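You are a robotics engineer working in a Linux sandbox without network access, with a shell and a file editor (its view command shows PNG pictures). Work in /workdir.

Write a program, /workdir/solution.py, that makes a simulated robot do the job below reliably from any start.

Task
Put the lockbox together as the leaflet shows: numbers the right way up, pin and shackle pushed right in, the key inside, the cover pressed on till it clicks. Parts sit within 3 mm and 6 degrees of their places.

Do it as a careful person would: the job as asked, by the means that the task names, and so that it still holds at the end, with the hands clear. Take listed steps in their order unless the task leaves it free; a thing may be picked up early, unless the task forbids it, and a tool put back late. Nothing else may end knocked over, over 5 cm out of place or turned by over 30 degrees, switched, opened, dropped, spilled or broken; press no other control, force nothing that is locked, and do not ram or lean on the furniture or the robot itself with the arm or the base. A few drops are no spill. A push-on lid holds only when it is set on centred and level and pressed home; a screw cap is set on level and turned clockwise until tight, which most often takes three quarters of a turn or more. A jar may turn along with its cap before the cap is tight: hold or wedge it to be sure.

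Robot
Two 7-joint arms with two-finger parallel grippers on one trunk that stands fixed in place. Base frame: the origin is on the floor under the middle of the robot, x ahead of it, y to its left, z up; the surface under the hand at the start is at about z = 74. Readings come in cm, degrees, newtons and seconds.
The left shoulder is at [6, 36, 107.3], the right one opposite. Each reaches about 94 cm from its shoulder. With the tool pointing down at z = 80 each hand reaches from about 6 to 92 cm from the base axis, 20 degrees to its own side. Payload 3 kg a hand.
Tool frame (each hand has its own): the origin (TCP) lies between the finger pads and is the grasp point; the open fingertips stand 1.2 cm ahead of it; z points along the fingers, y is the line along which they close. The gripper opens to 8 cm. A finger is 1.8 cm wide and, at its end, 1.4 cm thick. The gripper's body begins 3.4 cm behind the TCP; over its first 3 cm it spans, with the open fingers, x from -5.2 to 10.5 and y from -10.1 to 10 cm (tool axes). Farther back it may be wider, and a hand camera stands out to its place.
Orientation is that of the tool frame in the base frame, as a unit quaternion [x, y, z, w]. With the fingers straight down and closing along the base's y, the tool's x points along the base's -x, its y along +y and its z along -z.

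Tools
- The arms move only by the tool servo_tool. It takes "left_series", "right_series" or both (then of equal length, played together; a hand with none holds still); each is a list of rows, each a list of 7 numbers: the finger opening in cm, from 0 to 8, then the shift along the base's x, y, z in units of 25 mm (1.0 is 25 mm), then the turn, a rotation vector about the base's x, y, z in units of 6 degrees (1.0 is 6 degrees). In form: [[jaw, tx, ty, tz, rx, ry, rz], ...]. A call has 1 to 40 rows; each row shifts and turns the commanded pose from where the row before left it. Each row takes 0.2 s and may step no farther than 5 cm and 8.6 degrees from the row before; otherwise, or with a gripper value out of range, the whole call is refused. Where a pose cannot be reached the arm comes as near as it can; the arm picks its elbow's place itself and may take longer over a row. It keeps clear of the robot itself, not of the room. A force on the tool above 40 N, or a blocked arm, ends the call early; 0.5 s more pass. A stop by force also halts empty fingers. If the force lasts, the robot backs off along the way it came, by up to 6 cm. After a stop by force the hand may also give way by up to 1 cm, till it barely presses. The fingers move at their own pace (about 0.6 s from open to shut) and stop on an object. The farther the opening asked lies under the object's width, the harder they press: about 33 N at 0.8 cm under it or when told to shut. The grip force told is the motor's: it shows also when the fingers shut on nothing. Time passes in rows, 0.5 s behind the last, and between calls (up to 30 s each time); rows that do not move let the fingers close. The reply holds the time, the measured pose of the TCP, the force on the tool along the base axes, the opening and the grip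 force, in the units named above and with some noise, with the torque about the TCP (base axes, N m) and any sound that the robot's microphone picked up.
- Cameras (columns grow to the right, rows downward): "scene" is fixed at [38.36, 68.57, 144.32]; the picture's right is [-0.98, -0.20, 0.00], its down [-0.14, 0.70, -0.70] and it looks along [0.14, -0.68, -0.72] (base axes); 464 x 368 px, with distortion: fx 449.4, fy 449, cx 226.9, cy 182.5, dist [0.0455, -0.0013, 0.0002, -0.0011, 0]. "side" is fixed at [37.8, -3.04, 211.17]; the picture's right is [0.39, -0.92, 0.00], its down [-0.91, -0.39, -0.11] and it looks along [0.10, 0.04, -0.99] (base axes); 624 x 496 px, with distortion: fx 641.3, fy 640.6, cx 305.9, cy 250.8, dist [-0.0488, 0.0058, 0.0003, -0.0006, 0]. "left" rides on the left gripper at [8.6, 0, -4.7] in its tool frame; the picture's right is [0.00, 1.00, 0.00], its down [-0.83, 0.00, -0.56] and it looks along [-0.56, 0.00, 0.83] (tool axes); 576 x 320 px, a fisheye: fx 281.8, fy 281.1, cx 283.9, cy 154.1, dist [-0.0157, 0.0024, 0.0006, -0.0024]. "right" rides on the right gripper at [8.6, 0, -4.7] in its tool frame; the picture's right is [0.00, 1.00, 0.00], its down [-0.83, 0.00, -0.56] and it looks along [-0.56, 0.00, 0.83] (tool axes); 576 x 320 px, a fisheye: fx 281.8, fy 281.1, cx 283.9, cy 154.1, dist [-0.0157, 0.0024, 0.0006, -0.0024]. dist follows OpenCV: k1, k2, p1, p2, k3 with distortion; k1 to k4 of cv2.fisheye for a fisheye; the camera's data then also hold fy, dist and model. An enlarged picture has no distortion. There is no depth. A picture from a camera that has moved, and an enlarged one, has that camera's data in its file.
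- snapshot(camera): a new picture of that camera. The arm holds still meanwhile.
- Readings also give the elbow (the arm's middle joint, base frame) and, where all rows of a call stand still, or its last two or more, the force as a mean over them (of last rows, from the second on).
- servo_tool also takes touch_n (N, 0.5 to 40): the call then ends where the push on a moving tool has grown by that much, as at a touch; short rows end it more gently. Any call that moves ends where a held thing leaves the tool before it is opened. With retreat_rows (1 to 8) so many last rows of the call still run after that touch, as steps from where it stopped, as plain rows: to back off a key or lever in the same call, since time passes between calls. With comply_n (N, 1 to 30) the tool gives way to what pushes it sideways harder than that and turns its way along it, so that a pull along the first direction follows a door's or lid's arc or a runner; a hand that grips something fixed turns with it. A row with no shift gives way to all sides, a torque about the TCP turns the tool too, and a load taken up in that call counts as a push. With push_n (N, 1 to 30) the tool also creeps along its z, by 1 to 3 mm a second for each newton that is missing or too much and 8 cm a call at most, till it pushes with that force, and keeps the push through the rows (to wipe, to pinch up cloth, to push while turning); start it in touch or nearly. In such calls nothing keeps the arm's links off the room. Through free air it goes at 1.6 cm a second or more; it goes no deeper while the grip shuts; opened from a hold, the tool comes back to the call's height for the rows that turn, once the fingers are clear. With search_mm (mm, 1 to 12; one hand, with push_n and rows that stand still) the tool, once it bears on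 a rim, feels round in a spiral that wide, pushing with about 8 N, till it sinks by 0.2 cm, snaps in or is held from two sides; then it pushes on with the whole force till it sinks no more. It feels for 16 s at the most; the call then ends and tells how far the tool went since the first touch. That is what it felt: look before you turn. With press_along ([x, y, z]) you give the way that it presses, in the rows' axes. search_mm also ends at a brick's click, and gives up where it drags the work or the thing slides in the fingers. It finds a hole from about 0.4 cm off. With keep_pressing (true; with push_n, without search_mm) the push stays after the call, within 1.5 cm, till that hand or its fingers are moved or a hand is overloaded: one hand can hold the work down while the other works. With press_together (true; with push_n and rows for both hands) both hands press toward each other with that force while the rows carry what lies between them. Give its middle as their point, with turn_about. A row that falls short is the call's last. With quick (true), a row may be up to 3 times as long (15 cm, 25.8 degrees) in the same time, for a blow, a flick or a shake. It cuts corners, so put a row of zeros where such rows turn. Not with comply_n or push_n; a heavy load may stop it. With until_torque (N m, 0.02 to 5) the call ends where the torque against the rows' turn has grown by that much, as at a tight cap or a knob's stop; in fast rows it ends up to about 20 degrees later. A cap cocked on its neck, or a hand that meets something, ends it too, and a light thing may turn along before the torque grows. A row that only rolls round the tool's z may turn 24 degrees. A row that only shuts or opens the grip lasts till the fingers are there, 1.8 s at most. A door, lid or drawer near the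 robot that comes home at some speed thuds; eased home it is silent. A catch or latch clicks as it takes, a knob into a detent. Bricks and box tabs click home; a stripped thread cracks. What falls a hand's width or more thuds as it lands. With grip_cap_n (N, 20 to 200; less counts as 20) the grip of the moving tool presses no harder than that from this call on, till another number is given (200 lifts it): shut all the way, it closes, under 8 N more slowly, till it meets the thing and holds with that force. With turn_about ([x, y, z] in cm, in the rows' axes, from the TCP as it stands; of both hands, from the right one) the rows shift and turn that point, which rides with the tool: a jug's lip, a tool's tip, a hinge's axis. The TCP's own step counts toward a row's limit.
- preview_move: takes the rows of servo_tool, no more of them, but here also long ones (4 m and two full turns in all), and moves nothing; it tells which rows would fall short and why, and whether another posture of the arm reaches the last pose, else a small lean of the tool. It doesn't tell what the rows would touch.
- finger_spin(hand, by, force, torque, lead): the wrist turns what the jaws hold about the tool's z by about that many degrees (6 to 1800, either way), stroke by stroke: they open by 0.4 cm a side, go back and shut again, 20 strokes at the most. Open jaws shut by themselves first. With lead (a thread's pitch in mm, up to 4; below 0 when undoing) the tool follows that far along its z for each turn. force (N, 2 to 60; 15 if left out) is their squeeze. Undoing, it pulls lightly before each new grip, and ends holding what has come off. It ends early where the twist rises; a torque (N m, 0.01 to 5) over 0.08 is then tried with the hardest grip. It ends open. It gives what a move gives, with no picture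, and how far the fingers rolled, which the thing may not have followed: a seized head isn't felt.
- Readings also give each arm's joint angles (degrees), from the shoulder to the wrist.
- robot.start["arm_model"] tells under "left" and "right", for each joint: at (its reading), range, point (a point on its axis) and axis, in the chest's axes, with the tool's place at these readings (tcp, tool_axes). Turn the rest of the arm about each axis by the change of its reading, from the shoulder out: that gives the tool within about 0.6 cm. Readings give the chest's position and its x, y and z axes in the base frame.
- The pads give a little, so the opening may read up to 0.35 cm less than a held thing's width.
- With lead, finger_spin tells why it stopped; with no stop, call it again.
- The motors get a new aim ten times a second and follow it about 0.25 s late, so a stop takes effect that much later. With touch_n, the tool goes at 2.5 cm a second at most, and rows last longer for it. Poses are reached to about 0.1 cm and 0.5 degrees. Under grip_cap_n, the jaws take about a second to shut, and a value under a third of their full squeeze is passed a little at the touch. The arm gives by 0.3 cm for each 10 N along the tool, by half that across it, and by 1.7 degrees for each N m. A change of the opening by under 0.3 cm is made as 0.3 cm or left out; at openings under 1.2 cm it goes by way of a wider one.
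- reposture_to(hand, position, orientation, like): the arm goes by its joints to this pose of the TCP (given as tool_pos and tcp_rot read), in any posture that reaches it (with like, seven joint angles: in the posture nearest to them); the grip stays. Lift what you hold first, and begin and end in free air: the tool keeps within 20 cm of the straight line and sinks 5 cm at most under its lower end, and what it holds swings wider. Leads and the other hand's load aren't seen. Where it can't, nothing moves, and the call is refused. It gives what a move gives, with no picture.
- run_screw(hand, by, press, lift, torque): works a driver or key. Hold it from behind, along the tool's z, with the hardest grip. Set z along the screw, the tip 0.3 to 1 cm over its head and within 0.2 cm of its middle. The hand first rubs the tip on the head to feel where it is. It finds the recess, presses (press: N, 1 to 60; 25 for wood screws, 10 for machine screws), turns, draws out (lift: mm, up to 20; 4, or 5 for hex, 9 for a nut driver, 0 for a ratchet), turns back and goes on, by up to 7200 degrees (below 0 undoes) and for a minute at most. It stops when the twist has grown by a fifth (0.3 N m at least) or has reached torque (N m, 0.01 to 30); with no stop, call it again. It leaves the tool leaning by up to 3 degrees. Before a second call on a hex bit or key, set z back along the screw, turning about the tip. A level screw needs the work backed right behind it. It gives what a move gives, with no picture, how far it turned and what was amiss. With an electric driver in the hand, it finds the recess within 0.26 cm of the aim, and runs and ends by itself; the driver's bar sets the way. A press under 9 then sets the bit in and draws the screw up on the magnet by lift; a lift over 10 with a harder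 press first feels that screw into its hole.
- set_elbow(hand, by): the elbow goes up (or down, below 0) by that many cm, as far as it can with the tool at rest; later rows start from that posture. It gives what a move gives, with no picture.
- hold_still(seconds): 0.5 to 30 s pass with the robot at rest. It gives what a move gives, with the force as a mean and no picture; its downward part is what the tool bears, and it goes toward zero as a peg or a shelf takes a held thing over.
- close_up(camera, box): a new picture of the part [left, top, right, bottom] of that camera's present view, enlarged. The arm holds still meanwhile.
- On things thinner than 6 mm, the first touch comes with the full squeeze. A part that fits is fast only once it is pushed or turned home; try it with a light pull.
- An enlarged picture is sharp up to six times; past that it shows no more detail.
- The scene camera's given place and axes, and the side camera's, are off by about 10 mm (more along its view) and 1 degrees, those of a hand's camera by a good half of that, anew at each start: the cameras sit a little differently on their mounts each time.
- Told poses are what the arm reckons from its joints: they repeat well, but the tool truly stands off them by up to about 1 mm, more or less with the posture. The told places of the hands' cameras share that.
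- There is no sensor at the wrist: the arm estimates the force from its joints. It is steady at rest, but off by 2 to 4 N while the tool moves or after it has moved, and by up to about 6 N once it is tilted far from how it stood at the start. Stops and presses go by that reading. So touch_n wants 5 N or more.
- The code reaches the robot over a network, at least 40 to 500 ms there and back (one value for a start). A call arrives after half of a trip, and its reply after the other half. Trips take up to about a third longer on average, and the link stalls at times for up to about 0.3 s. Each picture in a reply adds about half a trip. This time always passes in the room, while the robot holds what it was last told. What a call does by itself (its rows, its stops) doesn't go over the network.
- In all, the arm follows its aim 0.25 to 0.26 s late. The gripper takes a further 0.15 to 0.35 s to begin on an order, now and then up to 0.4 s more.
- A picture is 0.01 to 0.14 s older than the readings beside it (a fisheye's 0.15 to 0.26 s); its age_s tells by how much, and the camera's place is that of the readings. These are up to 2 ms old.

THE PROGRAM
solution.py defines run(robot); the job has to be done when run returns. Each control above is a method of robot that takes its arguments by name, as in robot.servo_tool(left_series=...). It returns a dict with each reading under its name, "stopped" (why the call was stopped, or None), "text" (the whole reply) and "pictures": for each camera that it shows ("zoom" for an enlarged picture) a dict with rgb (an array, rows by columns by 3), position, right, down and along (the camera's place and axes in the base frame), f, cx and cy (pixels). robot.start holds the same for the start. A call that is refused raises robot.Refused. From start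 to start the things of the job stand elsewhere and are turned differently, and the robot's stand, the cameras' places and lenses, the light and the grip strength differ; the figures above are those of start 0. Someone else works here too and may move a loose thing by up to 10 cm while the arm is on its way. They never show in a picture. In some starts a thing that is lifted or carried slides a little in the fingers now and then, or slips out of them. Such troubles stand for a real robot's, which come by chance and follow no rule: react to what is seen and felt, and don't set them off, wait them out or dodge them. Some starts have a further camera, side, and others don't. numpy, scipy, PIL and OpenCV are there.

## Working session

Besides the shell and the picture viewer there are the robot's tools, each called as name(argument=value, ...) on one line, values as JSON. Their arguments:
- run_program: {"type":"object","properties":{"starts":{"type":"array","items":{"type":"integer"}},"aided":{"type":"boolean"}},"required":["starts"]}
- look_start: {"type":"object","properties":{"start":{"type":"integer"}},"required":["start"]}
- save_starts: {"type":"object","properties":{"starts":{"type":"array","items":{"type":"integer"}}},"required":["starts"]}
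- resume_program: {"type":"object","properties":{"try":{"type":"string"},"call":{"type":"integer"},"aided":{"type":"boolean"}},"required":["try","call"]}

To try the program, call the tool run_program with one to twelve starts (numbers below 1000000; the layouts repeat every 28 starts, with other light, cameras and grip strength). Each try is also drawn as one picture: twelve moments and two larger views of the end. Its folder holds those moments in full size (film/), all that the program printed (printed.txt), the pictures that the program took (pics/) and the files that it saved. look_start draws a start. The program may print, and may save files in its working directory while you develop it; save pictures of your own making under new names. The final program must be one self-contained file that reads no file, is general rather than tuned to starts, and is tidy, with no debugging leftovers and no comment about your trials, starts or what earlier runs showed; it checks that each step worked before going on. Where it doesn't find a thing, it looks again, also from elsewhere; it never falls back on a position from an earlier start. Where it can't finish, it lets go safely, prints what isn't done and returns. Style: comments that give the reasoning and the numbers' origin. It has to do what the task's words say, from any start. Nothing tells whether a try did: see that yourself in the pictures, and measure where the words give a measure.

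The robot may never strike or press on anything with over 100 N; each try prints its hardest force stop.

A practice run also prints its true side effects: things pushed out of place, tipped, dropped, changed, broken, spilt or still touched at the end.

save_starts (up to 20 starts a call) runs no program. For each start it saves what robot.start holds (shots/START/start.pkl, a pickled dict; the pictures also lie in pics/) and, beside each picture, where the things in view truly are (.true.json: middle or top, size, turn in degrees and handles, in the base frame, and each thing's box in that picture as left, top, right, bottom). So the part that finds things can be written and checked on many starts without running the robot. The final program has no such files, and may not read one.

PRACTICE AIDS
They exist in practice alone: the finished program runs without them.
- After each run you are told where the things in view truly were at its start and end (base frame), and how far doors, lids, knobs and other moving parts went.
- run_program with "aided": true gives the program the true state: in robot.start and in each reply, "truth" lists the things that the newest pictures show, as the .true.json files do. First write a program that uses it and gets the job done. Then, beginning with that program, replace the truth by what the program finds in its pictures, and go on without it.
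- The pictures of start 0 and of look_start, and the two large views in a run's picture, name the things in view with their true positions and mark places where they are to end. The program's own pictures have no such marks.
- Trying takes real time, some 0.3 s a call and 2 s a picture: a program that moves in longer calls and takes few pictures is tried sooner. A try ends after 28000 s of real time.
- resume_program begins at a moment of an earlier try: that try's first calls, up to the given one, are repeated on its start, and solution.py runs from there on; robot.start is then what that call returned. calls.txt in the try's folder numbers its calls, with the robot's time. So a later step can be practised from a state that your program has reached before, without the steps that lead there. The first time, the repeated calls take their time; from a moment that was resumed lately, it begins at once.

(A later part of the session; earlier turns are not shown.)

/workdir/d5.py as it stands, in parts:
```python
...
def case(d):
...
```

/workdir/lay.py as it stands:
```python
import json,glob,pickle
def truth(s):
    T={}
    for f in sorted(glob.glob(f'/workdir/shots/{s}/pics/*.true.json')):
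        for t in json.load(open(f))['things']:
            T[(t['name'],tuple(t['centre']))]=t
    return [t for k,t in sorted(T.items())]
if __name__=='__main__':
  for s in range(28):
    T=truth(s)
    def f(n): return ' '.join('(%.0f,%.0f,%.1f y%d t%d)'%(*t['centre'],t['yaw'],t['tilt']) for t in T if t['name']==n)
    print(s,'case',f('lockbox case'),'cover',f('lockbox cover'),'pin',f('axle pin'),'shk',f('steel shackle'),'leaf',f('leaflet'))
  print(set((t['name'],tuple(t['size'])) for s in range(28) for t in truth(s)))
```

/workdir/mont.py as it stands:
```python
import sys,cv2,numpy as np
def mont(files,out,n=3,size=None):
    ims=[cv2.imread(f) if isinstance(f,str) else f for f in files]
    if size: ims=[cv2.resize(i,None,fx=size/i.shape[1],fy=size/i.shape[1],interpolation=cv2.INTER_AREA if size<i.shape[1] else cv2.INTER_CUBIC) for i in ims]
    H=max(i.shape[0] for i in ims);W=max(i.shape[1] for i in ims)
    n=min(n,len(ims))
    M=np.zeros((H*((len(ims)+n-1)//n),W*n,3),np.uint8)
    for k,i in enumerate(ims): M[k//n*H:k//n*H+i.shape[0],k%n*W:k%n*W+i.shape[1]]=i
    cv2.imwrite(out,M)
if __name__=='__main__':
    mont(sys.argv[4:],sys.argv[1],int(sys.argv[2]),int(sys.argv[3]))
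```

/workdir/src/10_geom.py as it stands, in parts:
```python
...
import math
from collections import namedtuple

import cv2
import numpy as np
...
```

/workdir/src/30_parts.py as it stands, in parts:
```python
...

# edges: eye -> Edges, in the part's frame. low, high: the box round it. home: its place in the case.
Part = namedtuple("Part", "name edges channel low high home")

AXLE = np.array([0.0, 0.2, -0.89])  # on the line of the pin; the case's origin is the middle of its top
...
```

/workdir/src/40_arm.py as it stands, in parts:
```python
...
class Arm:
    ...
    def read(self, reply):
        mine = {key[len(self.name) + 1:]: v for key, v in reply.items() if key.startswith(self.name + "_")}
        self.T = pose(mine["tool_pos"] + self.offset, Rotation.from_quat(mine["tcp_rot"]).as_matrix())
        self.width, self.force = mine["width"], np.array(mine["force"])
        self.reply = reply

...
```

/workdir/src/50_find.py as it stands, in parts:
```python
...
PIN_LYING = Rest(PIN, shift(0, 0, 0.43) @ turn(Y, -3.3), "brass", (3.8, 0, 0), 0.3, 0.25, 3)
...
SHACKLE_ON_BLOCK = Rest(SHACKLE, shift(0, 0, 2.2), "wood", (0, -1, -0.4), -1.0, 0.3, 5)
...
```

```bash
cd /workdir && cat src/50_find.py src/60_scene.py
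```

```text
# ---------------------------------------------------------------------------
# Finding and measuring the parts
# ---------------------------------------------------------------------------

# How far a pixel differs from the table in a channel, in logarithms. Each limit lies about midway
# between the material and its nearest rival: shadow, the table, wood, and wood again.
TINTS = {"dark": ("slate", -0.42), "wood": ("steel", 0.22), "brass": ("brass", -0.48), "red": ("red", -0.5)}

# A way for a part to lie. lift: its pose over the spot of the table under its origin. The part's
# point `anchor` lies within `near` cm of this tint (if negative: so far inside it). Places are tried
# `step` cm apart and yaws `turn` degrees apart, so that no edge is missed by much more than half a step.
Rest = namedtuple("Rest", "part lift tint anchor near step turn")

CASE_STANDING = Rest(CASE, shift(0, 0, 3.82), "dark", (0, 0, 0), -2.0, 0.5, 5)
COVER_LYING = Rest(COVER, shift(0, 0, 2.0), "dark", (0, 0, 0.35), -2.0, 0.6, 6)
WHEEL_STANDING = Rest(WHEEL, shift(0, 0, 1.55), "dark", (0, 0, 0), 1.0, 0.25, 12)
PIN_LYING = Rest(PIN, shift(0, 0, 0.43) @ turn(Y, -3.3), "brass", (3.8, 0, 0), 0.3, 0.25, 3)
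PIN_IN_GROOVE = PIN_LYING._replace(lift=shift(0, 0, 1.5))
SHACKLE_ON_BLOCK = Rest(SHACKLE, shift(0, 0, 2.2), "wood", (0, -1, -0.4), -1.0, 0.3, 5)
SHACKLE_LYING = SHACKLE_ON_BLOCK._replace(lift=shift(0, 0, 0.39))
KEY_LYING = Rest(KEY, shift(0, 0, 0.5), "red", (-1.56, 0, 0.4), -0.5, 0.2, 8)

FLAT = (1, 1, 0.03, 0.05, 0.05, 8)  # spreads for a part that may only slide and turn on a level face


def level_grid(xs, ys, z):
    return np.stack(np.broadcast_arrays(np.asarray(xs, float)[:, None], np.asarray(ys, float)[None], z), -1)


def silhouette(view, T, low, high, margin=0.0):
    """The pixels that a posed box covers."""
    mask = np.zeros(view.rgb.shape[:2], np.uint8)
    pixels = np.clip(view.project(corners(T, low, high, margin)), -5000, 5000)
    return cv2.fillConvexPoly(mask, cv2.convexHull(pixels.astype(np.int32)), 1) > 0


def mounted(model, T):
    """A model as it is seen from a frame in which it has the pose T."""
    return lambda eye: placed(T, model(carry(inverse(T), eye)))


def sweep(part, view, T, yaws, offsets, blur, screens, pivot=(0, 0, 0)):
    """Poses and merits of the part, turned from T about an upright axis through its pivot, and slid."""
    poses, merit = [], []
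    for yaw in yaws:
        turned = pose(carry(T, pivot)) @ turn(Z, yaw) @ pose(-carry(T, pivot)) @ T
        moves = np.tile(np.eye(4), (len(offsets), 1, 1))
        moves[:, :3, 3] = offsets @ turned[:3, :3]
        poses.append(turned @ moves)
        merit.append(merits(part.edges, turned, [view], moves, part.channel, blur, screens))
    return np.concatenate(poses), np.concatenate(merit)


def refine(part, T, view, spread, screens=(), frame=None):
    """Fits a part that is known to within 3 mm. The spreads hold in the given frame, by default its own."""
    frame = T if frame is None else frame
    model = mounted(part.edges, inverse(frame) @ T)
    found = fit(model, frame, [view], spread, part.channel, 0.25, screens)
    found = fit(model, found.T, [view], spread, part.channel, 0.08, screens, prior=frame)
    return Fit(found.T @ inverse(frame) @ T, found.score)


def measure(part, T, view, radius, angle, screens=()):
    """A part that has slid up to radius cm and turned up to angle degrees from T."""
    steps = np.arange(-radius, radius + 0.01, 0.15)
    yaw_step = math.degrees(0.25 / np.linalg.norm(part.high[:2]))
    yaws = np.linspace(-angle, angle, 2 * math.ceil(angle / yaw_step) + 1)
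    poses, merit = sweep(part, view, T, yaws, level_grid(steps, steps, 0.0).reshape(-1, 3), 0.12, screens)
    T = poses[merit.argmax()]
    return refine(part, T, view, FLAT, screens, pose(T[:3, 3]))


def measure_cover(T, views, screens=()):
    """The cover may lean on something, by up to about 25 degrees."""
    for moves, blur in ((grid((0.6, 0.3), (0.6, 0.3), (0.9, 0.3), (27, 3), (24, 4), (6, 3)), 0.3),
                        (grid((0.3, 0.15), (0.45, 0.15), (0.3, 0.15), (3, 1.5), (3, 1.5), (2, 1)), 0.12)):
        T = search(COVER.edges, T, views, moves, COVER.channel, blur, screens).T
    return fit(COVER.edges, T, views, (1, 1, 1, 9, 9, 9), COVER.channel, 0.25, screens)


class Overview:
    """A view from well above the table, with its pixels sorted by material."""

    def __init__(self, view, table):
        self.view, self.table = view, table
        self.hand = [(view.tool, *box) for box in finger_boxes(8.0)]
        self.usable = ~np.any([silhouette(view, *finger, 0.35) for finger in self.hand], 0)
        self.untaken = self.usable.copy()  # the pixels that no thing has been found in yet
        # Most of the work area is bare table, so the median there is the table's colour.
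        pixels = view.project(level_grid(range(36, 80), range(-40, 40), table))
        u, v = pixels[view.holds(pixels)].astype(int).T
        self.tints = {}
        for tint, (channel, limit) in TINTS.items():
            image = view.channel(channel)
            self.tints[tint] = (image - np.median(image[v, u])) / limit > 1
        self.tints["dark"] &= ~self.tints["wood"]

    def at(self, mask, points):
        """A mask's values at points in the room; False outside the usable picture."""
        pixels = self.view.project(points)
        inside = self.view.holds(pixels)
        u, v = np.moveaxis(np.where(inside[..., None], np.rint(pixels), 0).astype(int), -1, 0)
        return inside & (mask & self.usable)[v, u]

    def spots(self, rest):
        """Groups of places where a rest's anchor may be."""
        level = self.table + carry(rest.lift, rest.anchor)[2]
        near = rest.near * self.view.f / (self.view.eye[2] - level)
        mask = self.tints[rest.tint] & self.untaken
        if near < 0:
            # Windows, letters and the shackle's legs leave holes in a tint.
            mask = cv2.morphologyEx(np.uint8(mask), cv2.MORPH_CLOSE, np.ones((2 * int(-0.6 * near) + 1,) * 2))
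            mask = ndimage.distance_transform_edt(ndimage.binary_fill_holes(mask)) > -near
        elif mask.any():
            mask = ndimage.distance_transform_edt(~mask) <= near
        labels, count = ndimage.label(mask)
        for label in range(1, count + 1):
            places = self.view.on_level(np.argwhere(labels == label)[:, ::-1], level)
            places = places[unit(self.view.eye - places)[:, 2] > 0.7]  # seen within 45 degrees of the vertical
            places = np.unique(np.rint(places[:, :2] / rest.step), axis=0) * rest.step
            if len(places):
                yield np.c_[places, np.full(len(places), level)]

    def candidates(self, rest):
        """Fits of a part, scored by how strong and how complete its edges are."""
        part = rest.part
        for places in self.spots(rest):
            middle = places.mean(0)
            poses, merit = sweep(part, self.view, pose(middle - carry(rest.lift, rest.anchor)) @ rest.lift,
                                 np.arange(0, 180 if part is WHEEL else 360, rest.turn), places - middle,
                                 0.7 * rest.step, self.hand, rest.anchor)
            # Wheels may stand close together, in one group.
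            for _ in range(3 if part is WHEEL else 1):
                if merit.max() > 0.2:
                    T = poses[merit.argmax()]
                    found = refine(part, T, self.view, FLAT, self.hand, pose(T[:3, 3]))
                    yield Fit(found.T, merit.max() * (0.5 + 0.5 * found.score))
                    merit[np.linalg.norm(poses[:, :3, 3] - T[:3, 3], axis=1) < 1.5] = -1


def find_leaflet(view, table):
    """It faces the robot from the far side of the work area."""
    T = shift(82, 0, table) @ turn(Z, -90)
    rough = search(LEAFLET.edges, T, [view], grid((32, 1), (22, 1), 0, 0, 0, (24, 4)), blur=0.8)
    return search(LEAFLET.edges, rough.T, [view], grid((1.2, 0.3), (1.2, 0.3), 0, 0, 0, (4, 1)), blur=0.3)


def find_near_edge(view, table):
    """The table's edge on the robot's side, as a pose whose x points onto the table."""
    T = shift(28, view.eye[1], table)
    moves = grid((16, 0.25), 0, 0, 0, 0, (10, 1))
    merit = merits(lambda eye: line((0, -22, 0), (0, 22, 0), -X, 0.5), T, [view], moves, blur=0.3)
    # The robot's own base has straight edges too, but they lie nearer.
    clear = merit > 0.5 * merit.max()
    farthest = clear & (moves[:, 0, 3] > moves[clear, 0, 3].max() - 2)
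    return T @ moves[np.where(farthest, merit, -1).argmax()]


# The digits 0 to 9 as one stroke each, in hundredths of a cm to the right and down from their middles.
DIGITS = (((-11, -27), (11, -27), (11, 27), (-11, 27), (-11, -27)),
          ((-7, -20), (3, -27), (3, 28)),
          ((-11, -16), (-11, -27), (11, -27), (11, -10), (-11, 17), (-11, 27), (11, 27)),
          ((-11, -16), (-11, -27), (11, -27), (11, -2), (0, -2), (11, -2), (11, 27), (-11, 27), (-11, 15)),
          ((6, 27), (6, -27), (-12, 13), (12, 13)),
          ((11, -27), (-9, -27), (-11, -4), (11, -7), (11, 27), (-11, 27), (-11, 16)),
          ((-11, -5), (11, -5), (11, 27), (-11, 27), (-11, -27), (11, -27), (11, -19)),
          ((-11, -27), (11, -27), (-4, 27)),
          ((11, -2), (11, -27), (-11, -27), (-11, -2), (11, -2), (11, 27), (-11, 27), (-11, -2)),
          ((11, 5), (-11, 5), (-11, -27), (11, -27), (11, 27), (-11, 27), (-11, 19)))


def digit_strip():
    """The ink on a wheel's band (10 cm round), with a row for each degree."""
    canvas = np.zeros((1000, 58), np.uint8)
    strokes = [np.int32(stroke) + (29, 50 + 100 * digit) for digit, stroke in enumerate(DIGITS)]
    cv2.polylines(canvas, strokes, False, 255, 10)
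    return cv2.GaussianBlur(cv2.resize(np.float32(canvas), (21, 360), interpolation=cv2.INTER_AREA), (0, 0), 1.0)


def digits_upright(view, W):
    """Above 0 if the digits of the wheel at W stand upright toward its y; the size tells how clearly."""
    eye = carry(inverse(W), view.eye)
    angle = math.atan2(-eye[1], eye[2]) + np.radians(np.arange(-66, 67))[:, None]
    x = np.radians(np.arange(-13, 14)) * 1.595
    band = np.stack(np.broadcast_arrays(x, -1.595 * np.sin(angle), 1.595 * np.cos(angle)), -1)
    grey = np.nan_to_num(view.sample(view.channel("grey"), view.project(carry(W, band))))
    # Each row is compared with its own white, as the band darkens round the wheel.
    ink = np.float32(1 - np.exp(grey - grey.max(1, keepdims=True)))
    strip = np.tile(digit_strip(), (2, 1))
    misfits = [1 - max(cv2.matchTemplate(strip, seen[:, k:k + 21].copy(), cv2.TM_CCOEFF_NORMED).max()
                       for k in range(7)) for seen in (ink, ink[::-1, ::-1])]
    return math.log(misfits[1] / misfits[0])


# ---------------------------------------------------------------------------
# The table: what lies where, and where there is room
# ---------------------------------------------------------------------------

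CELL, MAP_CORNER, MAP_SHAPE = 0.25, np.array([10.0, -70.0]), (440, 560)
WOOD_HEIGHT = 2.4  # of the highest block
LEAST_SCORE = 0.3  # of a candidate in an overview; true parts reach 0.4 to 0.9


def cells(points):
    index = np.clip(((points[..., :2] - MAP_CORNER) / CELL).astype(int), 0, np.subtract(MAP_SHAPE, 1))
    return index[..., 0], index[..., 1]


def footprint(T, low, high, margin=0.0):
    """The cells under a posed box."""
    outline = cv2.convexHull(np.int32(np.c_[cells(corners(T, low, high, margin))[::-1]]))
    return cv2.fillConvexPoly(np.zeros(MAP_SHAPE, np.uint8), outline, 1) > 0


def disc(radius):
    return cv2.getStructuringElement(cv2.MORPH_ELLIPSE, (2 * round(radius / CELL) + 1,) * 2)


@functools.cache
def body_points(part, spacing):
    """The cover counts as plate, handle and what hangs under it, the leaflet as a wedge."""
    if part is LEAFLET:
        points = level_grid(np.arange(-22, 22, spacing), np.arange(-0.7, 20, spacing), 0.0).reshape(-1, 3)
        points[:, 2] = np.minimum((points[:, 1] + 0.8) * math.tan(math.radians(LEAFLET_SLOPE)), 27.5)
        return points
    if part is COVER:
        return skin([(part.low, (3.9, 7.2, 0.35)), ((-1.7, -3.3, 0), (1.7, -2.0, 1.55))], spacing)
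    return skin([(part.low, part.high)], spacing)


class Thing:
    """A part where it is. Its rest is None once it has been put into the case."""

    def __init__(self, part, rest, T):
        self.part, self.rest, self.T = part, rest, T

    def box(self):
        return self.T, self.part.low, self.part.high


class Scene:
    def __init__(self, views, leaflet, edge, table):
        self.table, self.things = table, []
        self.overviews = [Overview(view, table) for view in views]
        self.fixed = np.full(MAP_SHAPE, -np.inf)
        places = level_grid(*(low + CELL * (np.arange(n) + 0.5) for low, n in zip(MAP_CORNER, MAP_SHAPE)), table)
        self.top = carry(inverse(edge), places)[..., 0] > 0.5
        if leaflet is not None:
            self.stamp(self.fixed, LEAFLET, leaflet)
        for overview in self.overviews:
            view = overview.view
            under = view.on_level(np.moveaxis(np.indices(view.rgb.shape[:2])[::-1], 0, -1), table)
            overview.untaken &= self.top[cells(under)] & (abs(under[..., 1]) < 56)
            if leaflet is not None:
                overview.untaken &= ~silhouette(view, leaflet @ turn(X, LEAFLET_SLOPE), (-21.5, 0, -0.3), (21.5, 31, 0))
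        self.places = places
        self.bare = self.top & np.any([o.at(~o.tints["dark"] & ~o.tints["wood"], places) for o in self.overviews], 0)
        # A point inside a block is covered by wood, or by something dark, from wherever it is seen.
        inside = places + 0.9 * Z
        wood = np.any([o.at(o.tints["wood"] & o.untaken, inside) for o in self.overviews], 0)
        wood &= ~np.any([o.at(~o.tints["wood"] & ~o.tints["dark"], inside) for o in self.overviews], 0)
        self.wood = cv2.morphologyEx(np.uint8(wood), cv2.MORPH_CLOSE, disc(0.75)) > 0

    # --- finding

    def find(self, rests, count, doubted):
        """Adds the best candidates for a part. Those at doubted places have failed a closer look."""
        found = []
        for rest in rests:
            for overview in self.overviews:
                for T, score, _ in overview.candidates(rest):
                    doubts = sum(np.linalg.norm(T[:2, 3] - place) < 1.5 for place in doubted)
                    # The slots in the wooden holder look much like wheels.
                    doubts += rest.part is WHEEL and self.wood_round(T) > 0.5
                    if score > LEAST_SCORE:
                        found.append((score * 0.6 ** doubts, Thing(rest.part, rest, T)))
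        taken = []
        for _, thing in sorted(found, key=lambda candidate: -candidate[0]):
            if len(taken) < count and all(gap(thing.T, other.T)[0] > 1.6 for other in taken):
                taken.append(thing)
        for thing in taken:
            if thing.part is COVER:
                self.tilt_cover(thing)
            if thing.part is PIN and self.wood_round(thing.T @ shift(-1.5, 0, 0)) > 0.7:
                thing.rest, thing.T = PIN_IN_GROOVE, self.on_table(thing.T, PIN_IN_GROOVE)
            self.add(thing)

    def tilt_cover(self, cover):
        ends = corners(*cover.box())
        nearest = sorted(self.overviews, key=lambda o: (-o.at(o.usable, ends).sum(), gap(o.view.camera, cover.T)[0]))
        views, hands = [o.view for o in nearest[:2]], nearest[0].hand + nearest[1].hand
        cover.T = max((measure_cover(cover.T @ turn(Z, yaw), views, hands) for yaw in (0, 180)),
                      key=lambda found: found.score).T

    def wood_round(self, T):
        """The share of wood on a circle round a place."""
        return self.wood[cells(T[:3, 3] + 1.4 * ring(0, 1, 16).points[:, [1, 2, 0]])].mean()

    def add(self, thing):
        self.things.append(thing)
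        for overview in self.overviews:
            overview.untaken &= ~silhouette(overview.view, *thing.box(), 0.3)
        if thing.rest in (PIN_LYING, KEY_LYING):
            self.wood &= ~footprint(*thing.box(), 0.6)  # brass and red pass for wood
        if thing.part is not COVER:
            self.bare |= footprint(*thing.box(), 1.0) & self.top

    def of(self, part):
        return [thing for thing in self.things if thing.part is part and thing.rest]

    def on_table(self, T, rest):
        return shift(T[0, 3], T[1, 3], self.table) @ turn(Z, yaw_of(T)) @ rest.lift

    # --- room

    def stamp(self, heights, part, T):
        points = carry(T, body_points(part, 0.15))
        np.maximum.at(heights, cells(points), points[:, 2])

    def heights(self, without=(), margin=0.25):
        """How high everything stands, widened by a margin, were some things and their supports away."""
        wood = self.wood.copy()
        for thing in without:
            if thing.rest in (COVER_LYING, PIN_IN_GROOVE, SHACKLE_ON_BLOCK):
                wood &= ~footprint(*thing.box(), 0.3 if thing.part is COVER else 2.5)
        heights = np.where(wood, np.maximum(self.fixed, self.table + WOOD_HEIGHT), self.fixed)
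        for thing in self.things:
            if thing not in without:
                self.stamp(heights, thing.part, thing.T)
        return np.maximum(cv2.dilate(heights + margin, disc(margin)), self.table - 0.05)

    def room(self, heights):
        """For each cell, how far the table is bare all round."""
        return ndimage.distance_transform_edt(self.bare & ~self.wood & (heights < self.table)) * CELL


def clears(points, heights):
    return bool((points[:, 2] > heights[cells(points)]).all())
```

```bash
cd /workdir && cat xlib.py build.sh dev.py s1.py s3.py
```

```text
import pickle
LOG=[]
def note(name,view,items=()):
    LOG.append((name,view))
    im=view.rgb[:,:,::-1].copy()
    for k,(m,T) in enumerate(items):
        for q in trace(m,T,view,()).pixels:
            if abs(q).max()<5000: cv2.circle(im,tuple(np.round(q*16).astype(int)),10,[(0,0,255),(0,255,0),(255,255,0)][k%3],-1,cv2.LINE_AA,4)
    cv2.imwrite('n%02d_%s.jpg'%(len(LOG),name),im)
def rep(tag,a):
    r=a.reply;t=r['text']
    snd=[l for l in t.split('\n') if 'sound' in l.lower() or 'click' in l.lower()]
    print(tag,'F',a.force,'w',a.width,'grip',r[a.name+'_finger_force'],'stop',r['stopped'],snd)
def see(a,part,T,spread,margin=1.2,coarse=True,name=None):
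    v=a.look(corners(T,part.low,part.high,margin))
    if coarse: T=search(part.edges,T,[v],grid((.5,.1),(.5,.1),0,0,0,(3,1.5)),part.channel,blur=.1).T
    f=fit(part.edges,T,[v],spread,part.channel,reach=.25);f=fit(part.edges,f.T,[v],spread,part.channel,reach=.08,prior=T)
    note(name or part.name,v,[(part.edges,f.T)]);return f
FLAT=(1,1,.05,.1,.1,5)
def resume(robot,run,start):
    np.set_printoptions(suppress=True,precision=2,linewidth=200)
    st=pickle.load(open('/workdir/runs/%s/state.pkl'%run,'rb'))
    robot.start=pickle.load(open('/workdir/shots/%d/start.pkl'%start,'rb'))
    L,R=Arm(robot,'left'),Arm(robot,'right');r=robot.hold_still(seconds=.5)
    for a,k in((L,'L'),(R,'R')): a.read(r);a.jaw=a.width;a.correction=st[k]
    return L,R,st
def push(a,way,n,d,tag='push',**o):
    for k in range(n):
        s=a.send([[a.jaw,*(way*d/2.5).tolist(),0,0,0]]+[[a.jaw,0,0,0,0,0,0]]*2,**o);rep('%s %s'%(tag,a.T[:3,3]),a)
        if s: break
def held(a,part,G,spread,moves,margin=.8):
    T=a.T@inverse(G);v=a.look(corners(T,part.low,part.high,margin));T=v.tool@inverse(G)
    s=search(part.edges,T,[v],moves,part.channel,blur=.05).T
    f=fit(part.edges,s,[v],spread,part.channel,reach=.15,prior=T);f=fit(part.edges,f.T,[v],spread,part.channel,reach=.05,prior=T)
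    note('held',v,[(part.edges,f.T)]);print('in hand',round(f.score,2),as_six(inverse(T)@f.T));return inverse(f.T)@a.T
def creep(a,C,way,n,d,**o):
    for k in range(n):
        r=a.robot.servo_tool(**{a.name+'_series':[[a.jaw,*(way*d/2.5).tolist(),0,0,0]]+[[a.jaw]+[0]*6]*3},**o);a.read(r)
        print(as_six(inverse(C)@a.T)[:3],a.force@C[:3,:3],r['text'].split('chest axes')[-1].split('\n',1)[1:])
def truths(a,C,names):
    for t in a.robot.snapshot(camera=a.name)['truth']:
        if t['name'].split()[-1] in names: print(t['name'],carry(inverse(C),t['centre']),t['yaw']-yaw_of(C),t['tilt'])
#!/bin/bash
# usage: build.sh [extra files appended]
cd /workdir; cat src/[0-8]*.py "$@" > solution.py; python3 -m py_compile solution.py && wc -l solution.py
import glob,pickle,sys,cv2,numpy as np
np.set_printoptions(suppress=True,linewidth=200,precision=3)
for _f in sorted(glob.glob('/workdir/src/[0-8]*.py')): exec(compile(open(_f).read(),_f,'exec'))
from mont import mont
from lay import truth
def draw(view,items,gain=1.0,screens=()):
    im=np.clip(view.rgb[:,:,::-1].astype(float)*gain,0,255).astype(np.uint8).copy()
    for k,(model,T) in enumerate(items):
        for q in trace(model,T,view,screens).pixels:
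            if abs(q).max()<5000: cv2.circle(im,tuple(np.round(q*16).astype(int)),10,[(0,0,255),(0,255,0),(255,255,0),(255,0,255)][k%4],-1,cv2.LINE_AA,4)
    return im
def load(run):
    log,things=pickle.load(open(f'/workdir/runs/{run}/log.pkl','rb'))
    out=[]
    for n,p,w,h in log:
        p=dict(p);p['rgb']=cv2.imdecode(p['rgb'],1);out.append((n,p,w,h))
    return out,things
from scipy.optimize import least_squares
def tru(t,z=None):
    c=np.array(t['centre'],float)
    if z is not None:c[2]=z
    return pose(c)@turn(Z,t['yaw'])
def dimfit(make,d0,groups,spread,channel='grey',reaches=(8,5,3,3),dw=None,verbose=True,screens=()):
    """make(d,k)->model for view k ; groups: list of [T,views]; refines d and T"""
    d=np.array(d0,float);dw=np.ones(len(d))*2 if dw is None else np.array(dw,float);spread=np.array(spread,float)
    T0=[g[0] for g in groups]
    for r in reaches:
        n=len(d);H=np.diag(dw**2)*1.0;b=-H@(d-d0);parts=[];allm=[]
        for gi,g in enumerate(groups):
            T,views=g[:2];J=[];M=[];W=[]
            for v in views:
                t=trace(make(d,v),T,v,());o,sl,ins=find_edges(v,channel,t,r);ok=ins&(sl>.012)
                cols=[]
                for k in range(n+6):
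                    e=np.zeros(n+6);e[k]=1e-4
                    ed=make(d+e[:n],v)(carry(inverse(T),v.eye))
                    if len(ed.points)!=len(t.points): cols.append(np.zeros(len(o)));continue
                    cols.append(((v.project(carry(T@as_pose(e[n:]),ed.points))-t.pixels)*t.normals).sum(1)/1e-4)
                J.append(np.array(cols).T[ok]);M.append(o[ok]);W.append(np.minimum(sl[ok]/.036,1))
            J=np.concatenate(J);M=np.concatenate(M);W=np.concatenate(W)/(1+(M/(r/3))**2)**2/4
            A=J.T@(J*W[:,None]);c=J.T@(M*W);S=np.diag(1/spread**2);A[n:,n:]+=S;c[n:]-=S@as_six(inverse(T0[gi])@T)
            K=A[:n,n:]@np.linalg.inv(A[n:,n:]);H+=A[:n,:n]-K@A[n:,:n];b+=c[:n]-K@c[n:];parts.append((A,c));allm.append(M)
        dd=np.linalg.solve(H,b);d=d+dd
        for g,(A,c) in zip(groups,parts): g[0]=g[0]@as_pose(np.linalg.solve(A[n:,n:],c[n:]-A[n:,:n]@dd))
        if verbose: print(r,'d',d,'med',np.median(abs(np.concatenate(allm))).round(2))
    return d
RUNS=['009_start0','009_start1']+['010_start%d'%i for i in range(2,14)]
def groups(name,runs=RUNS):
    cal=pickle.load(open('/workdir/v/cal.pkl','rb'));out=[]
    for r in runs:
        log,th=load(r)
        for t in th:
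            if t['name']!=name: continue
            C=np.array(t['centre']);vs=[]
            for n,p,w,h in log:
                if n==name:
                    v=View(p,cal[r,h]);v.run=r
                    if np.linalg.norm(carry(inverse(v.told),C)[:2])<2.5: vs.append(v)
            if vs: out.append([tru(t),vs,t,r])
    return out
def crop(im,view,T,rad):
    c=view.project(T[:3,3]);r=rad*view.f/np.linalg.norm(view.eye-T[:3,3]);k=200/r
    return cv2.warpAffine(im,np.array([[k,0,200-k*c[0]],[0,k,200-k*c[1]]]),(400,400),flags=cv2.INTER_CUBIC)
from dev import *
cal=pickle.load(open('v/cal.pkl','rb'))
def survey(r):
    log,th=load(r);return [View(p,cal[r,h]) for n,p,w,h in log if n=='survey'],th
if __name__=='__main__':
  ims=[]
  for r in RUNS[:8]:
    vs,th=survey(r)
    xs=np.arange(105,15,-.25);ys=np.arange(55,-55,-.25);P=np.stack(np.broadcast_arrays(xs[:,None],ys[None],75.),-1)
    out=np.zeros(P.shape,np.uint8);best=np.full(P.shape[:2],1e9)
    for v in vs:
        px=v.project(P).astype(np.float32);im=cv2.remap(v.rgb,px[...,0],px[...,1],cv2.INTER_LINEAR)
        d=np.linalg.norm(P-v.eye,axis=-1);ok=((px>0)&(px<575)).all(-1)&(d<best);out[ok]=im[ok];best[ok]=d[ok]
    ims.append(out[:,:,::-1])
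  print(len(vs),vs[0].f,[v.eye for v in vs])
  mont(ims,'v/m.png',4)
from s1 import *
import time
NAMES={'case':'lockbox case','cover':'lockbox cover','wheel':'number wheel','pin':'axle pin','shackle':'steel shackle','key':'door key','leaflet':'leaflet'}
def err(part,T,th):
    t=min((t for t in th if t['name']==NAMES[part.name]),key=lambda t:np.linalg.norm(np.array(t['centre'])[:2]-T[:2,3]))
    e=(yaw_of(T)-t['yaw']+180)%360-180
    if part is WHEEL: e=(e+90)%180-90
    return np.linalg.norm(np.array(t['centre'])[:2]-T[:2,3]),T[2,3]-t['centre'][2],e
def picture(sc):
    h=sc.heights();im=np.zeros(MAP_SHAPE+(3,),np.uint8);im[sc.bare]=(200,200,200);k=h>74
    im[k]=cv2.applyColorMap(np.uint8(np.clip((h-74)*30,0,255)),cv2.COLORMAP_JET)[k];return np.ascontiguousarray(im[::-1,::-1][60:,40:-40])
if __name__=='__main__':
  ims=[]
  for r in RUNS[int(sys.argv[1])::int(sys.argv[2])]:
    vs,th=survey(r);t0=time.time()
    f=find_leaflet(vs[3],74);e=find_near_edge(vs[4],74)
    sc=Scene([vs[i] for i in(1,2,4,5,7,8)],f.T,e,74.)
    for rests,n in(([CASE_STANDING],1),([COVER_LYING],1),([KEY_LYING],1),([PIN_LYING],1),([SHACKLE_ON_BLOCK],1),([WHEEL_STANDING],3)): sc.find(rests,n,[])
    print(r[4:],'%.0fs edge %.1f %.0f'%(time.time()-t0,e[0,3],yaw_of(e)),*['%s %.1f %.1f %d|'%(t.part.name[:3],*err(t.part,t.T,th)) for t in sc.things],flush=True)
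    cv2.imwrite('v/map_%s.png'%r,picture(sc))
```

```bash
cd /workdir && cat exp_b.py exp_c.py exp_d.py exp_f.py
```

```text
def run(robot):
    np.set_printoptions(suppress=True,precision=2,linewidth=200)
    L,R=Arm(robot,'left'),Arm(robot,'right')
    th={}
    for t in robot.start['truth']: th.setdefault(t['name'],[]).append(pose(t['centre'])@turn(Z,t['yaw']))
    def rest(a): a.go(hand_pose((32,46*a.side,104),0))
    for a in(L,R): rest(a);print('cal',a.calibrate())
    C=raised(th['lockbox case'][0],1.9)
    # case
    a=R;a.set_jaw(8)
    S=pose((SITE[0],SITE[1],77.8))@turn(Z,-135)
    G=[g for g in(shift(0,.3,-1.2)@turn(Z,y)@DOWN for y in(90,-90)) if a.comfortable(C@g) and a.comfortable(S@g)][0]
    a.go(raised(C@G,10));f=see(a,CASE,C,FLAT);C=f.T;print('case',f.score,as_six(C))
    a.go(raised(C@G,3.2));f=see(a,CASE,C,FLAT,coarse=False);C=f.T;print('case',f.score,as_six(C))
    a.go(raised(C@G,3));rep('over',a);a.move(C@G,step=.3,touch_n=6);rep('down',a);print(as_six(inverse(C@G)@a.T));a.set_jaw(6.5);rep('grip',a)
    a.move(raised(C@G,6),step=1.);a.read(robot.hold_still(seconds=1));rep('lift',a)
    f=see(a,CASE,a.T@inverse(G),(1,1,1,5,5,5),coarse=False);print('in hand',f.score,as_six(G@inverse(a.T)@f.T))
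    a.go(raised(S@G,6),step=2.)
    f=see(a,CASE,a.T@inverse(G),(1,1,1,5,5,5),coarse=False);print('in hand',f.score,as_six(G@inverse(a.T)@f.T))
    a.go(raised(S@G,.5),step=1.5);rep('hang',a);a.move(raised(S@G,-.3),step=.2,touch_n=6);rep('set',a);print(as_six(inverse(S@G)@a.T));a.set_jaw(8);a.move(raised(a.T,3),step=.5);a.go(raised(S@G,10))
    f=see(a,CASE,S,FLAT);C=f.T;print('case',f.score,as_six(inverse(S)@C))
    # wheels
    for k,W in enumerate(th['number wheel']):
        W[2,3]=75.55
        a.set_jaw(4.6);H=C@shift(CRADLES[k],0,0)@WHEEL.home
        opts=[shift(0,0,.65)@turn(Z,y)@DOWN for y in(180,0)]
        G=[g for g in opts if a.comfortable(W@g) and a.comfortable(H@g)][0]
        a.go(raised(W@G,8));f=see(a,WHEEL,W,FLAT);W=f.T;print('wheel',f.score)
        a.go(raised(W@G,2.5));a.go(W@G,step=1.2);a.set_jaw(2.2);rep('grip',a);a.go(raised(W@G,8),step=2.5)
        a.go(raised(H@G,5))
        f=see(a,WHEEL,a.T@inverse(G),(.3,.1,.3,.01,5,2),coarse=False);print('in hand',f.score,as_six(G@inverse(a.T)@f.T));G2=inverse(f.T)@a.T
        f=see(a,CASE,C,FLAT,coarse=False);print('case',f.score,as_six(inverse(C)@f.T));C=f.T;H=C@shift(CRADLES[k],0,0)@WHEEL.home
        a.go(raised(H@G2,1.8),step=1.5);rep('above',a);a.move(raised(H@G2,.05),step=.3,touch_n=6);rep('in',a);print(as_six(inverse(H)@a.T@inverse(G2)))
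        a.set_jaw(3.3);rep('open',a);a.move(raised(a.T,2),step=.5);rep('out',a);a.go(raised(H@G,8))
        f=see(a,WHEEL,H,(.3,.3,.3,.01,5,5),coarse=False,margin=3);print('seated',f.score,as_six(inverse(H)@f.T))
    f=see(a,CASE,C,FLAT,coarse=False);print('case',f.score,as_six(inverse(C)@f.T));C=f.T
    pickle.dump(dict(C=C,L=L.correction,R=R.correction,th=th,off=(L.offset,R.offset)),open('state.pkl','wb'))
SITE=(37,3)
def run(robot):
    L,R,st=resume(robot,'013_start13',13);C=st['C'];a=R
    P=pose((53.6,-36.8,74.43))@turn(Z,-8)@turn(Y,-3.3)
    G=shift(3.7,0,0)@turn(Y,3.3)@shift(0,0,.7)@DOWN
    a.set_jaw(3.5);a.go(raised(a.T,4));a.go(raised(P@G,9));f=see(a,PIN,P,(1,1,.05,.001,.3,5));P=f.T;print('pin',f.score,as_six(P))
    a.go(raised(P@G,2));a.go(P@G,step=.7)
    def hh(tag):
        print(tag,end=' ');return held(a,PIN,G,(.3,.1,.3,.001,3,2),grid((.5,.05),(.1,.05),0,0,0,(1,.5)))
    hh('open');a.set_jaw(0);hh('shut');a.go(raised(P@G,1),step=.5);hh('lift1');a.go(raised(P@G,9),step=2);hh('lift9')
    H=C@PIN.home
    a.go(raised(H@shift(4,0,0)@G,7),step=2.5);hh('site')
    G2=held(a,PIN,G,(.3,.1,.02,.001,.05,2),grid((.5,.05),(.1,.05),0,0,0,(1,.5)))
    f=see(a,CASE,C,(1,1,.3,.1,.1,5));print('case',f.score,as_six(inverse(C)@f.T));C=f.T;H=C@PIN.home
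    a.go(raised(H@shift(8.2,0,0)@G2,7));a.go(H@shift(8.1,0,0)@G2,step=1.);hh('front');truths(a,C,('case','pin'))
    for dz in(0,.2,-.2,.4):
        a.go(H@shift(8.1,0,dz)@G2,step=.5)
        s=a.move(H@shift(6.6,0,dz)@G2,step=.15,touch_n=5);print(dz,as_six(inverse(H)@a.T@inverse(G2)),a.force@C[:3,:3],s and s[:18])
        if not s: break
        a.move(shift(*C[:3,0]*.6)@a.T,step=.5)
    note('in',a.look(corners(a.T@inverse(G2),PIN.low,PIN.high,1.5)))
    for x in(5,3.5,2,1):
        s=a.move(H@shift(x,0,dz)@G2,step=.25,touch_n=6);print(as_six(inverse(H)@a.T@inverse(G2)),a.force@C[:3,:3],s and s[:18])
        if s: return
    a.set_jaw(3);a.move(shift(*C[:3,0]*2.8)@a.T,step=1);a.set_jaw(0)
    truths(a,C,('case','pin'))
    a.go(C@shift(7.5,.2,-.6)@DOWN)
    creep(a,C,-C[:3,0],12,.15)
    a.move(C@shift(7.4,.2,-.6)@DOWN,step=1);a.go(raised(a.T,9));truths(a,C,('case','pin'))
    f=see(a,CASE,C,FLAT);print('case',f.score,as_six(inverse(C)@f.T));C=f.T
    f=see(a,PIN,C@PIN.home,(1,.1,.1,.001,.3,1));print('pin',f.score,as_six(inverse(C)@f.T))
    pickle.dump(dict(st,C=C,G2=G2),open('state.pkl','wb'))
def run(robot):
    L,R,st=resume(robot,'022_start13',13);C=st['C'];a=R
    S=pose((77.2,-21.5,76.2))@turn(Z,-75)
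    G=shift(0,1.2,.85)@turn(Z,90)@DOWN
    a.set_jaw(7);a.go(raised(a.T,4));a.go(raised(S@G,9));f=see(a,SHACKLE,S,FLAT);S=f.T;print('shackle',f.score,as_six(S))
    def hh(tag):
        print(tag,end=' ');return held(a,SHACKLE,G,(.3,.3,.3,3,3,2),grid((.2,.05),(.4,.05),0,0,0,(1,.5)))
    a.go(raised(S@G,2));hh;s=a.move(raised(S@G,-.3),step=.2,touch_n=5);print('touch',as_six(inverse(S@G)@a.T),a.force,s and s[:20])
    a.go(S@G,step=.7);rep('at',a)
    hh('open');a.set_jaw(4);rep('grip',a);hh('shut');a.go(raised(S@G,1),step=.5);hh('lift1');a.go(raised(S@G,9),step=2);hh('lift9')
    H=C@SHACKLE.home
    a.go(raised(H@shift(0,0,0)@G,8),step=2.5);hh('site')
    G2=held(a,SHACKLE,G,(.3,.3,.02,.05,.05,2),grid((.2,.05),(.4,.05),0,0,0,(1,.5)))
    f=see(a,CASE,C,(1,1,.3,.1,.1,5));print('case',f.score,as_six(inverse(C)@f.T));C=f.T;H=C@SHACKLE.home
    a.go(raised(H@shift(0,4,0)@G2,8));a.go(H@shift(0,3.9,0)@G2,step=1.);hh('front');truths(a,C,('case','shackle'))
    for dz in(0,.2,-.2,.4):
        a.go(H@shift(0,3.9,dz)@G2,step=.5)
        s=a.move(H@shift(0,2.2,dz)@G2,step=.15,touch_n=5);print(dz,as_six(inverse(H)@a.T@inverse(G2)),a.force@C[:3,:3],s and s[:18])
        if not s: break
        a.move(shift(*C[:3,1]*.6)@a.T,step=.5)
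    note('in',a.look(corners(a.T@inverse(G2),SHACKLE.low,SHACKLE.high,3)));truths(a,C,('case','shackle'))
    pickle.dump(dict(st,C=C,G2=G2),open('state.pkl','wb'))
    creep(a,C,-C[:3,1],14,.2)
    note('in',a.look(corners(a.T@inverse(G2),SHACKLE.low,SHACKLE.high,3)));truths(a,C,('case','shackle'))
def run(robot):
    L,R,st=resume(robot,'026_start13',13);C=st['C'];a=R
    K=pose((49.9,.3,74.5))@turn(Z,-60)
    a.set_jaw(4.5);H=C@KEY.home
    G=[g for g in(shift(-1.56,0,1.15)@turn(Z,y)@DOWN for y in(0,180)) if a.comfortable(K@g) and a.comfortable(H@g)][0]
    a.go(raised(K@G,8));f=see(a,KEY,K,FLAT);K=f.T;print('key',f.score,as_six(K))
    a.go(raised(K@G,2));a.go(K@G,step=.7);a.set_jaw(1.5);rep('grip',a);a.go(raised(K@G,8),step=2);a.go(raised(H@G,7),step=2.5)
    G2=held(a,KEY,G,(.3,.1,.2,1,5,2),grid((.4,.05),(.1,.05),0,0,0,(1,.5)),margin=1.5)
    f=see(a,CASE,C,FLAT);print('case',f.score,as_six(inverse(C)@f.T));C=f.T;H=C@KEY.home
    a.go(raised(H@G2,2.5));s=a.move(raised(H@G2,1.2),step=.2,touch_n=5);print(as_six(inverse(H)@a.T@inverse(G2)),s and s[:20]);a.set_jaw(3);a.go(raised(H@G,9),step=1.5)
    f=see(a,KEY,H,FLAT);print('key',f.score,as_six(inverse(H)@f.T));truths(a,C,('case','key'))
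    a.go(hand_pose((32,-46,104),0))
    a=L;a.set_jaw(4)
    V=pose((53,20,76.4))@turn(Z,-108);G=shift(0,-2.67,1.75)@DOWN
    vs=[]
    for y in(0,):
        a.go(raised(V@G,12));vs.append(a.look(corners(V,COVER.low,COVER.high,1.5)))
    s=search(COVER.edges,V,vs,grid((.6,.3),(.6,.3),(.6,.3),(24,3),(24,3),(6,3)),'slate',blur=.3)
    s=search(COVER.edges,s.T,vs,grid((.3,.15),(.45,.15),(.3,.15),(3,1.5),(3,1.5),(2,1)),'slate',blur=.12)
    f=fit(COVER.edges,s.T,vs,(1,1,1,9,9,9),'slate',reach=.25);print('cover',f.score,as_six(inverse(V)@f.T));V=f.T;note('cover',vs[0],[(COVER.edges,V)])
    a.go(V@shift(0,0,3)@G);a.move(V@G,step=.5,touch_n=6);a.set_jaw(0);rep('grip',a);a.go(V@shift(0,0,3)@G,step=1);a.go(raised(V@G,10),step=2)
    a.go(raised(C@G,10),step=2.5)
    G2=held(a,COVER,G,(.3,.1,.3,3,5,2),grid((.3,.1),(.1,.05),(.2,.1),(2,1),(2,1),(1,.5)),margin=.5)
    v=a.look(corners(C,CASE.low,CASE.high,1));sc=[(a.T@inverse(G2),COVER.low,(3.9,7.2,.35))]
    s=search(CASE.edges,C,[v],grid((.5,.1),(.5,.1),0,0,0,(3,1.5)),'slate',blur=.1,screens=sc).T
    f=fit(CASE.edges,s,[v],FLAT,'slate',reach=.15,screens=sc);print('case',f.score,as_six(inverse(C)@f.T));C=f.T;note('case',v,[(CASE.edges,C)])
    a.go(raised(C@G2,2),step=1.5);truths(a,C,('case','cover'));note('above',a.look(corners(C,CASE.low,CASE.high,1)))
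    pickle.dump(dict(st,C=C,G2=G2),open('state.pkl','wb'))
    print('aim',as_six(inverse(C)@a.T)[:3])
    creep(a,C,-Z,14,.2)
    truths(a,C,('case','cover'));note('on',a.look(corners(C,CASE.low,CASE.high,1)))
```

View /workdir/start0/pics/000_scene.png

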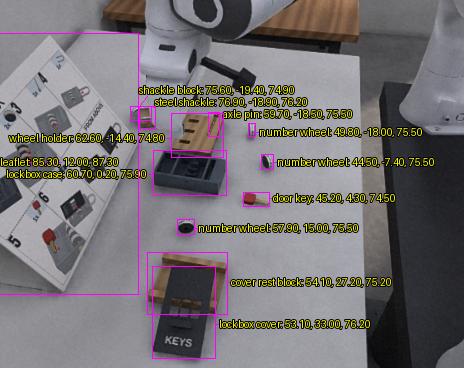

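```bash
cd /workdir && python3 - <<'E'
import re
p='src/10_geom.py';s=open(p).read()
s=s.replace("from collections import namedtuple\n","from collections import namedtuple\nfrom dataclasses import dataclass, replace\n");open(p,'w').write(s)
p='src/30_parts.py';s=open(p).read()
s=s.replace('''# edges: eye -> Edges, in the part's frame. low, high: the box round it. home: its place in the case.
Part = namedtuple("Part", "name edges channel low high home")
''','''@dataclass(frozen=True, eq=False)
class Part:
    name: str
    edges: object  # eye -> Edges, both in the part's frame
    channel: str  # the picture in which it is dark
    low: tuple  # two corners of the box round it
    high: tuple
    home: np.ndarray  # its pose in the finished case

''');open(p,'w').write(s)
p='src/50_find.py';s=open(p).read()
a=s.index("# A way for a part to lie.");b=s.index("CASE_STANDING =")
s=s[:a]+'''
@dataclass(frozen=True, eq=False)
class Rest:
    """A way for a part to lie, and how to look for it."""
    part: Part
    lift: np.ndarray  # its pose over the spot of the table under its origin
    tint: str
    anchor: tuple  # this point of the part lies...
    near: float  # ...within so many cm of the tint (if negative: so far inside it)
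    step: float  # between the places that are tried
    turn: float  # between the yaws that are tried; no edge is then missed by much over half a step


'''+s[b:]
s=s.replace("PIN_LYING._replace(","replace(PIN_LYING, ").replace("SHACKLE_ON_BLOCK._replace(","replace(SHACKLE_ON_BLOCK, ")
open(p,'w').write(s)
E
export OMP_NUM_THREADS=1; (python3 s3.py 0 2 & python3 s3.py 1 2; wait) 2>&1 | tail -30
```

```text
start0 15s edge 23.0 0 cas 0.2 1.9 0| cov 0.1 -0.0 0| key 0.1 -0.0 0| pin 0.4 0.0 0| sha 0.1 0.0 0| whe 0.1 0.0 0| whe 0.3 0.1 -1| whe 0.1 0.0 -2|
start1 18s edge 23.2 0 cas 0.1 1.9 0| cov 0.1 0.0 0| pin 0.1 -0.1 0| sha 0.3 0.0 0| whe 0.1 0.0 0| whe 0.2 0.0 1| whe 0.2 0.0 1|
start2 18s edge 18.0 0 cas 0.1 1.9 0| cov 0.1 -0.1 0| key 0.1 -0.0 -2| pin 0.1 -0.1 0| sha 0.2 -0.0 0| whe 0.1 0.0 0| whe 0.0 0.0 0| whe 0.1 0.1 -1|
start3 18s edge 28.0 0 cas 0.1 1.9 0| cov 0.1 -0.2 0| key 0.2 -0.0 1| pin 0.3 -0.1 0| sha 0.1 0.0 0| whe 0.2 0.0 2| whe 0.2 0.0 4| whe 0.1 0.0 -4|
start4 20s edge 18.0 0 cas 0.1 1.9 0| cov 0.1 0.0 0| key 0.1 -0.0 0| pin 0.9 0.0 -4| sha 0.3 0.0 0| whe 0.1 0.0 -1| whe 0.2 0.0 0| whe 0.0 0.0 0|
start5 19s edge 33.0 0 cas 0.1 1.9 0| cov 0.2 0.1 0| key 0.2 -0.0 0| pin 0.0 -0.1 0| sha 0.2 0.0 0| whe 0.0 0.0 3| whe 0.2 0.0 -2| whe 0.0 0.0 4|
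start6 19s edge 22.8 -1 cas 0.2 1.9 0| cov 0.1 -0.3 0| key 0.1 -0.0 0| pin 0.1 -0.1 0| sha 0.2 0.0 0| whe 0.3 0.0 1| whe 0.2 0.0 0| whe 0.4 0.0 -3|
start7 21s edge 23.0 0 cas 0.0 1.9 0| cov 0.2 -0.2 0| key 0.2 -0.0 0| pin 0.1 -0.1 0| sha 0.2 0.0 0| whe 0.1 0.0 0| whe 0.3 0.0 6| whe 0.1 0.0 -2|
start8 17s edge 27.8 0 cas 0.2 1.9 0| cov 0.2 -0.0 0| key 0.1 -0.0 0| pin 0.2 -0.1 0| sha 0.2 0.0 -1| whe 0.3 0.0 0| whe 0.3 0.0 0| whe 0.4 0.0 -2|
start9 21s edge 23.0 0 cas 0.0 1.9 0| cov 0.1 -0.2 0| pin 0.2 -0.1 0| sha 0.3 0.0 0| whe 0.1 0.0 1| whe 0.0 0.0 1| whe 0.1 0.0 0|
start10 20s edge 18.0 0 cas 0.1 1.9 0| cov 0.1 -0.0 0| key 0.1 -0.0 1| pin 0.0 -0.1 0| sha 0.1 0.0 0| whe 0.1 0.0 1| whe 0.1 0.0 0| whe 0.1 0.0 1|
start11 20s edge 23.0 0 cas 0.0 1.9 0| cov 0.1 -0.1 0| key 0.0 -0.0 0| pin 0.1 -0.1 0| sha 0.1 0.0 0| whe 0.2 0.0 1| whe 0.2 0.0 -4| whe 25.5 0.0 -31|
start12 18s edge 28.0 0 cas 0.2 1.9 0| cov 0.1 -0.0 0| key 0.2 0.0 0| pin 0.3 -0.1 0| sha 0.2 0.0 0| whe 0.2 0.0 0| whe 0.3 0.0 0| whe 0.2 0.0 -1|
start13 18s edge 17.8 0 cas 0.2 1.9 0| cov 0.2 -0.0 0| key 0.2 -0.0 0| pin 0.2 -0.1 0| sha 0.1 0.0 0| whe 0.2 0.0 0| whe 0.2 0.0 0| whe 0.3 0.0 0|
```

```bash
cd /workdir && python3 mont.py v/m.png 4 460 v/map_009_start0.png v/map_009_start1.png v/map_010_start{2,3,4,5,6,7,8,9,10,11}.png; python3 - <<'E'
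from dev import *
for s in (11,4):
  for t in truth(s): print(s,t['name'],t['centre'],t['yaw'],t.get('tilt'),t['size'])
E
```

```text
11 axle pin [46.8, -5.2, 74.5] -74.0 26 [9.1, 1.3, 1.3]
11 door key [60.4, 24.2, 74.5] 171.0 0 [5.6, 2.6, 1.0]
11 leaflet [98.8, 2.6, 87.3] -90.0 0 [42.0, 19.3, 26.5]
11 lockbox case [58.7, 9.5, 75.9] -26.0 0 [7.8, 14.4, 3.8]
11 lockbox cover [78.3, 31.1, 76.2] -45.0 16 [7.8, 14.4, 3.1]
11 number wheel [68.9, 3.6, 75.5] 136.0 0 [1.2, 3.1, 3.1]
11 number wheel [73.8, 5.8, 75.5] 117.0 0 [1.2, 3.1, 3.1]
11 number wheel [78.7, -22.6, 75.5] 48.0 0 [1.2, 3.1, 3.1]
11 shackle block [74.2, -11.2, 74.9] -96.0 0 [7.2, 6.8, 1.8]
11 steel shackle [75.6, -11.3, 76.2] -96.0 0 [5.7, 9.0, 1.0]
11 wheel holder [61.0, -10.0, 74.8] -90.0 0 [14.0, 9.6, 1.6]
4 axle pin [52.9, -16.3, 75.5] -82.0 0 [9.1, 1.3, 1.3]
4 cover rest block [67.7, 26.8, 75.2] -96.0 0 [9.2, 12.0, 2.4]
4 door key [45.3, 14.4, 74.5] -152.0 0 [5.6, 2.6, 1.0]
4 leaflet [89.1, 2.1, 87.3] -87.0 0 [42.0, 19.3, 26.5]
4 lockbox case [40.5, -6.0, 75.9] 37.0 0 [7.8, 14.4, 3.8]
4 lockbox cover [63.2, 24.6, 76.5] 8.0 0 [7.8, 14.4, 3.1]
4 number wheel [43.6, -21.0, 75.5] -7.0 0 [1.2, 3.1, 3.1]
4 number wheel [53.6, -27.7, 75.5] 116.0 0 [1.2, 3.1, 3.1]
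4 number wheel [64.5, 6.1, 75.5] -132.0 0 [1.2, 3.1, 3.1]
4 shackle block [69.3, -8.3, 74.9] -91.0 0 [7.2, 6.8, 1.8]
4 steel shackle [70.7, -8.3, 76.2] -91.0 0 [5.7, 9.0, 1.0]
4 wheel holder [55.2, -11.8, 74.8] -82.0 0 [14.0, 9.6, 1.6]
```

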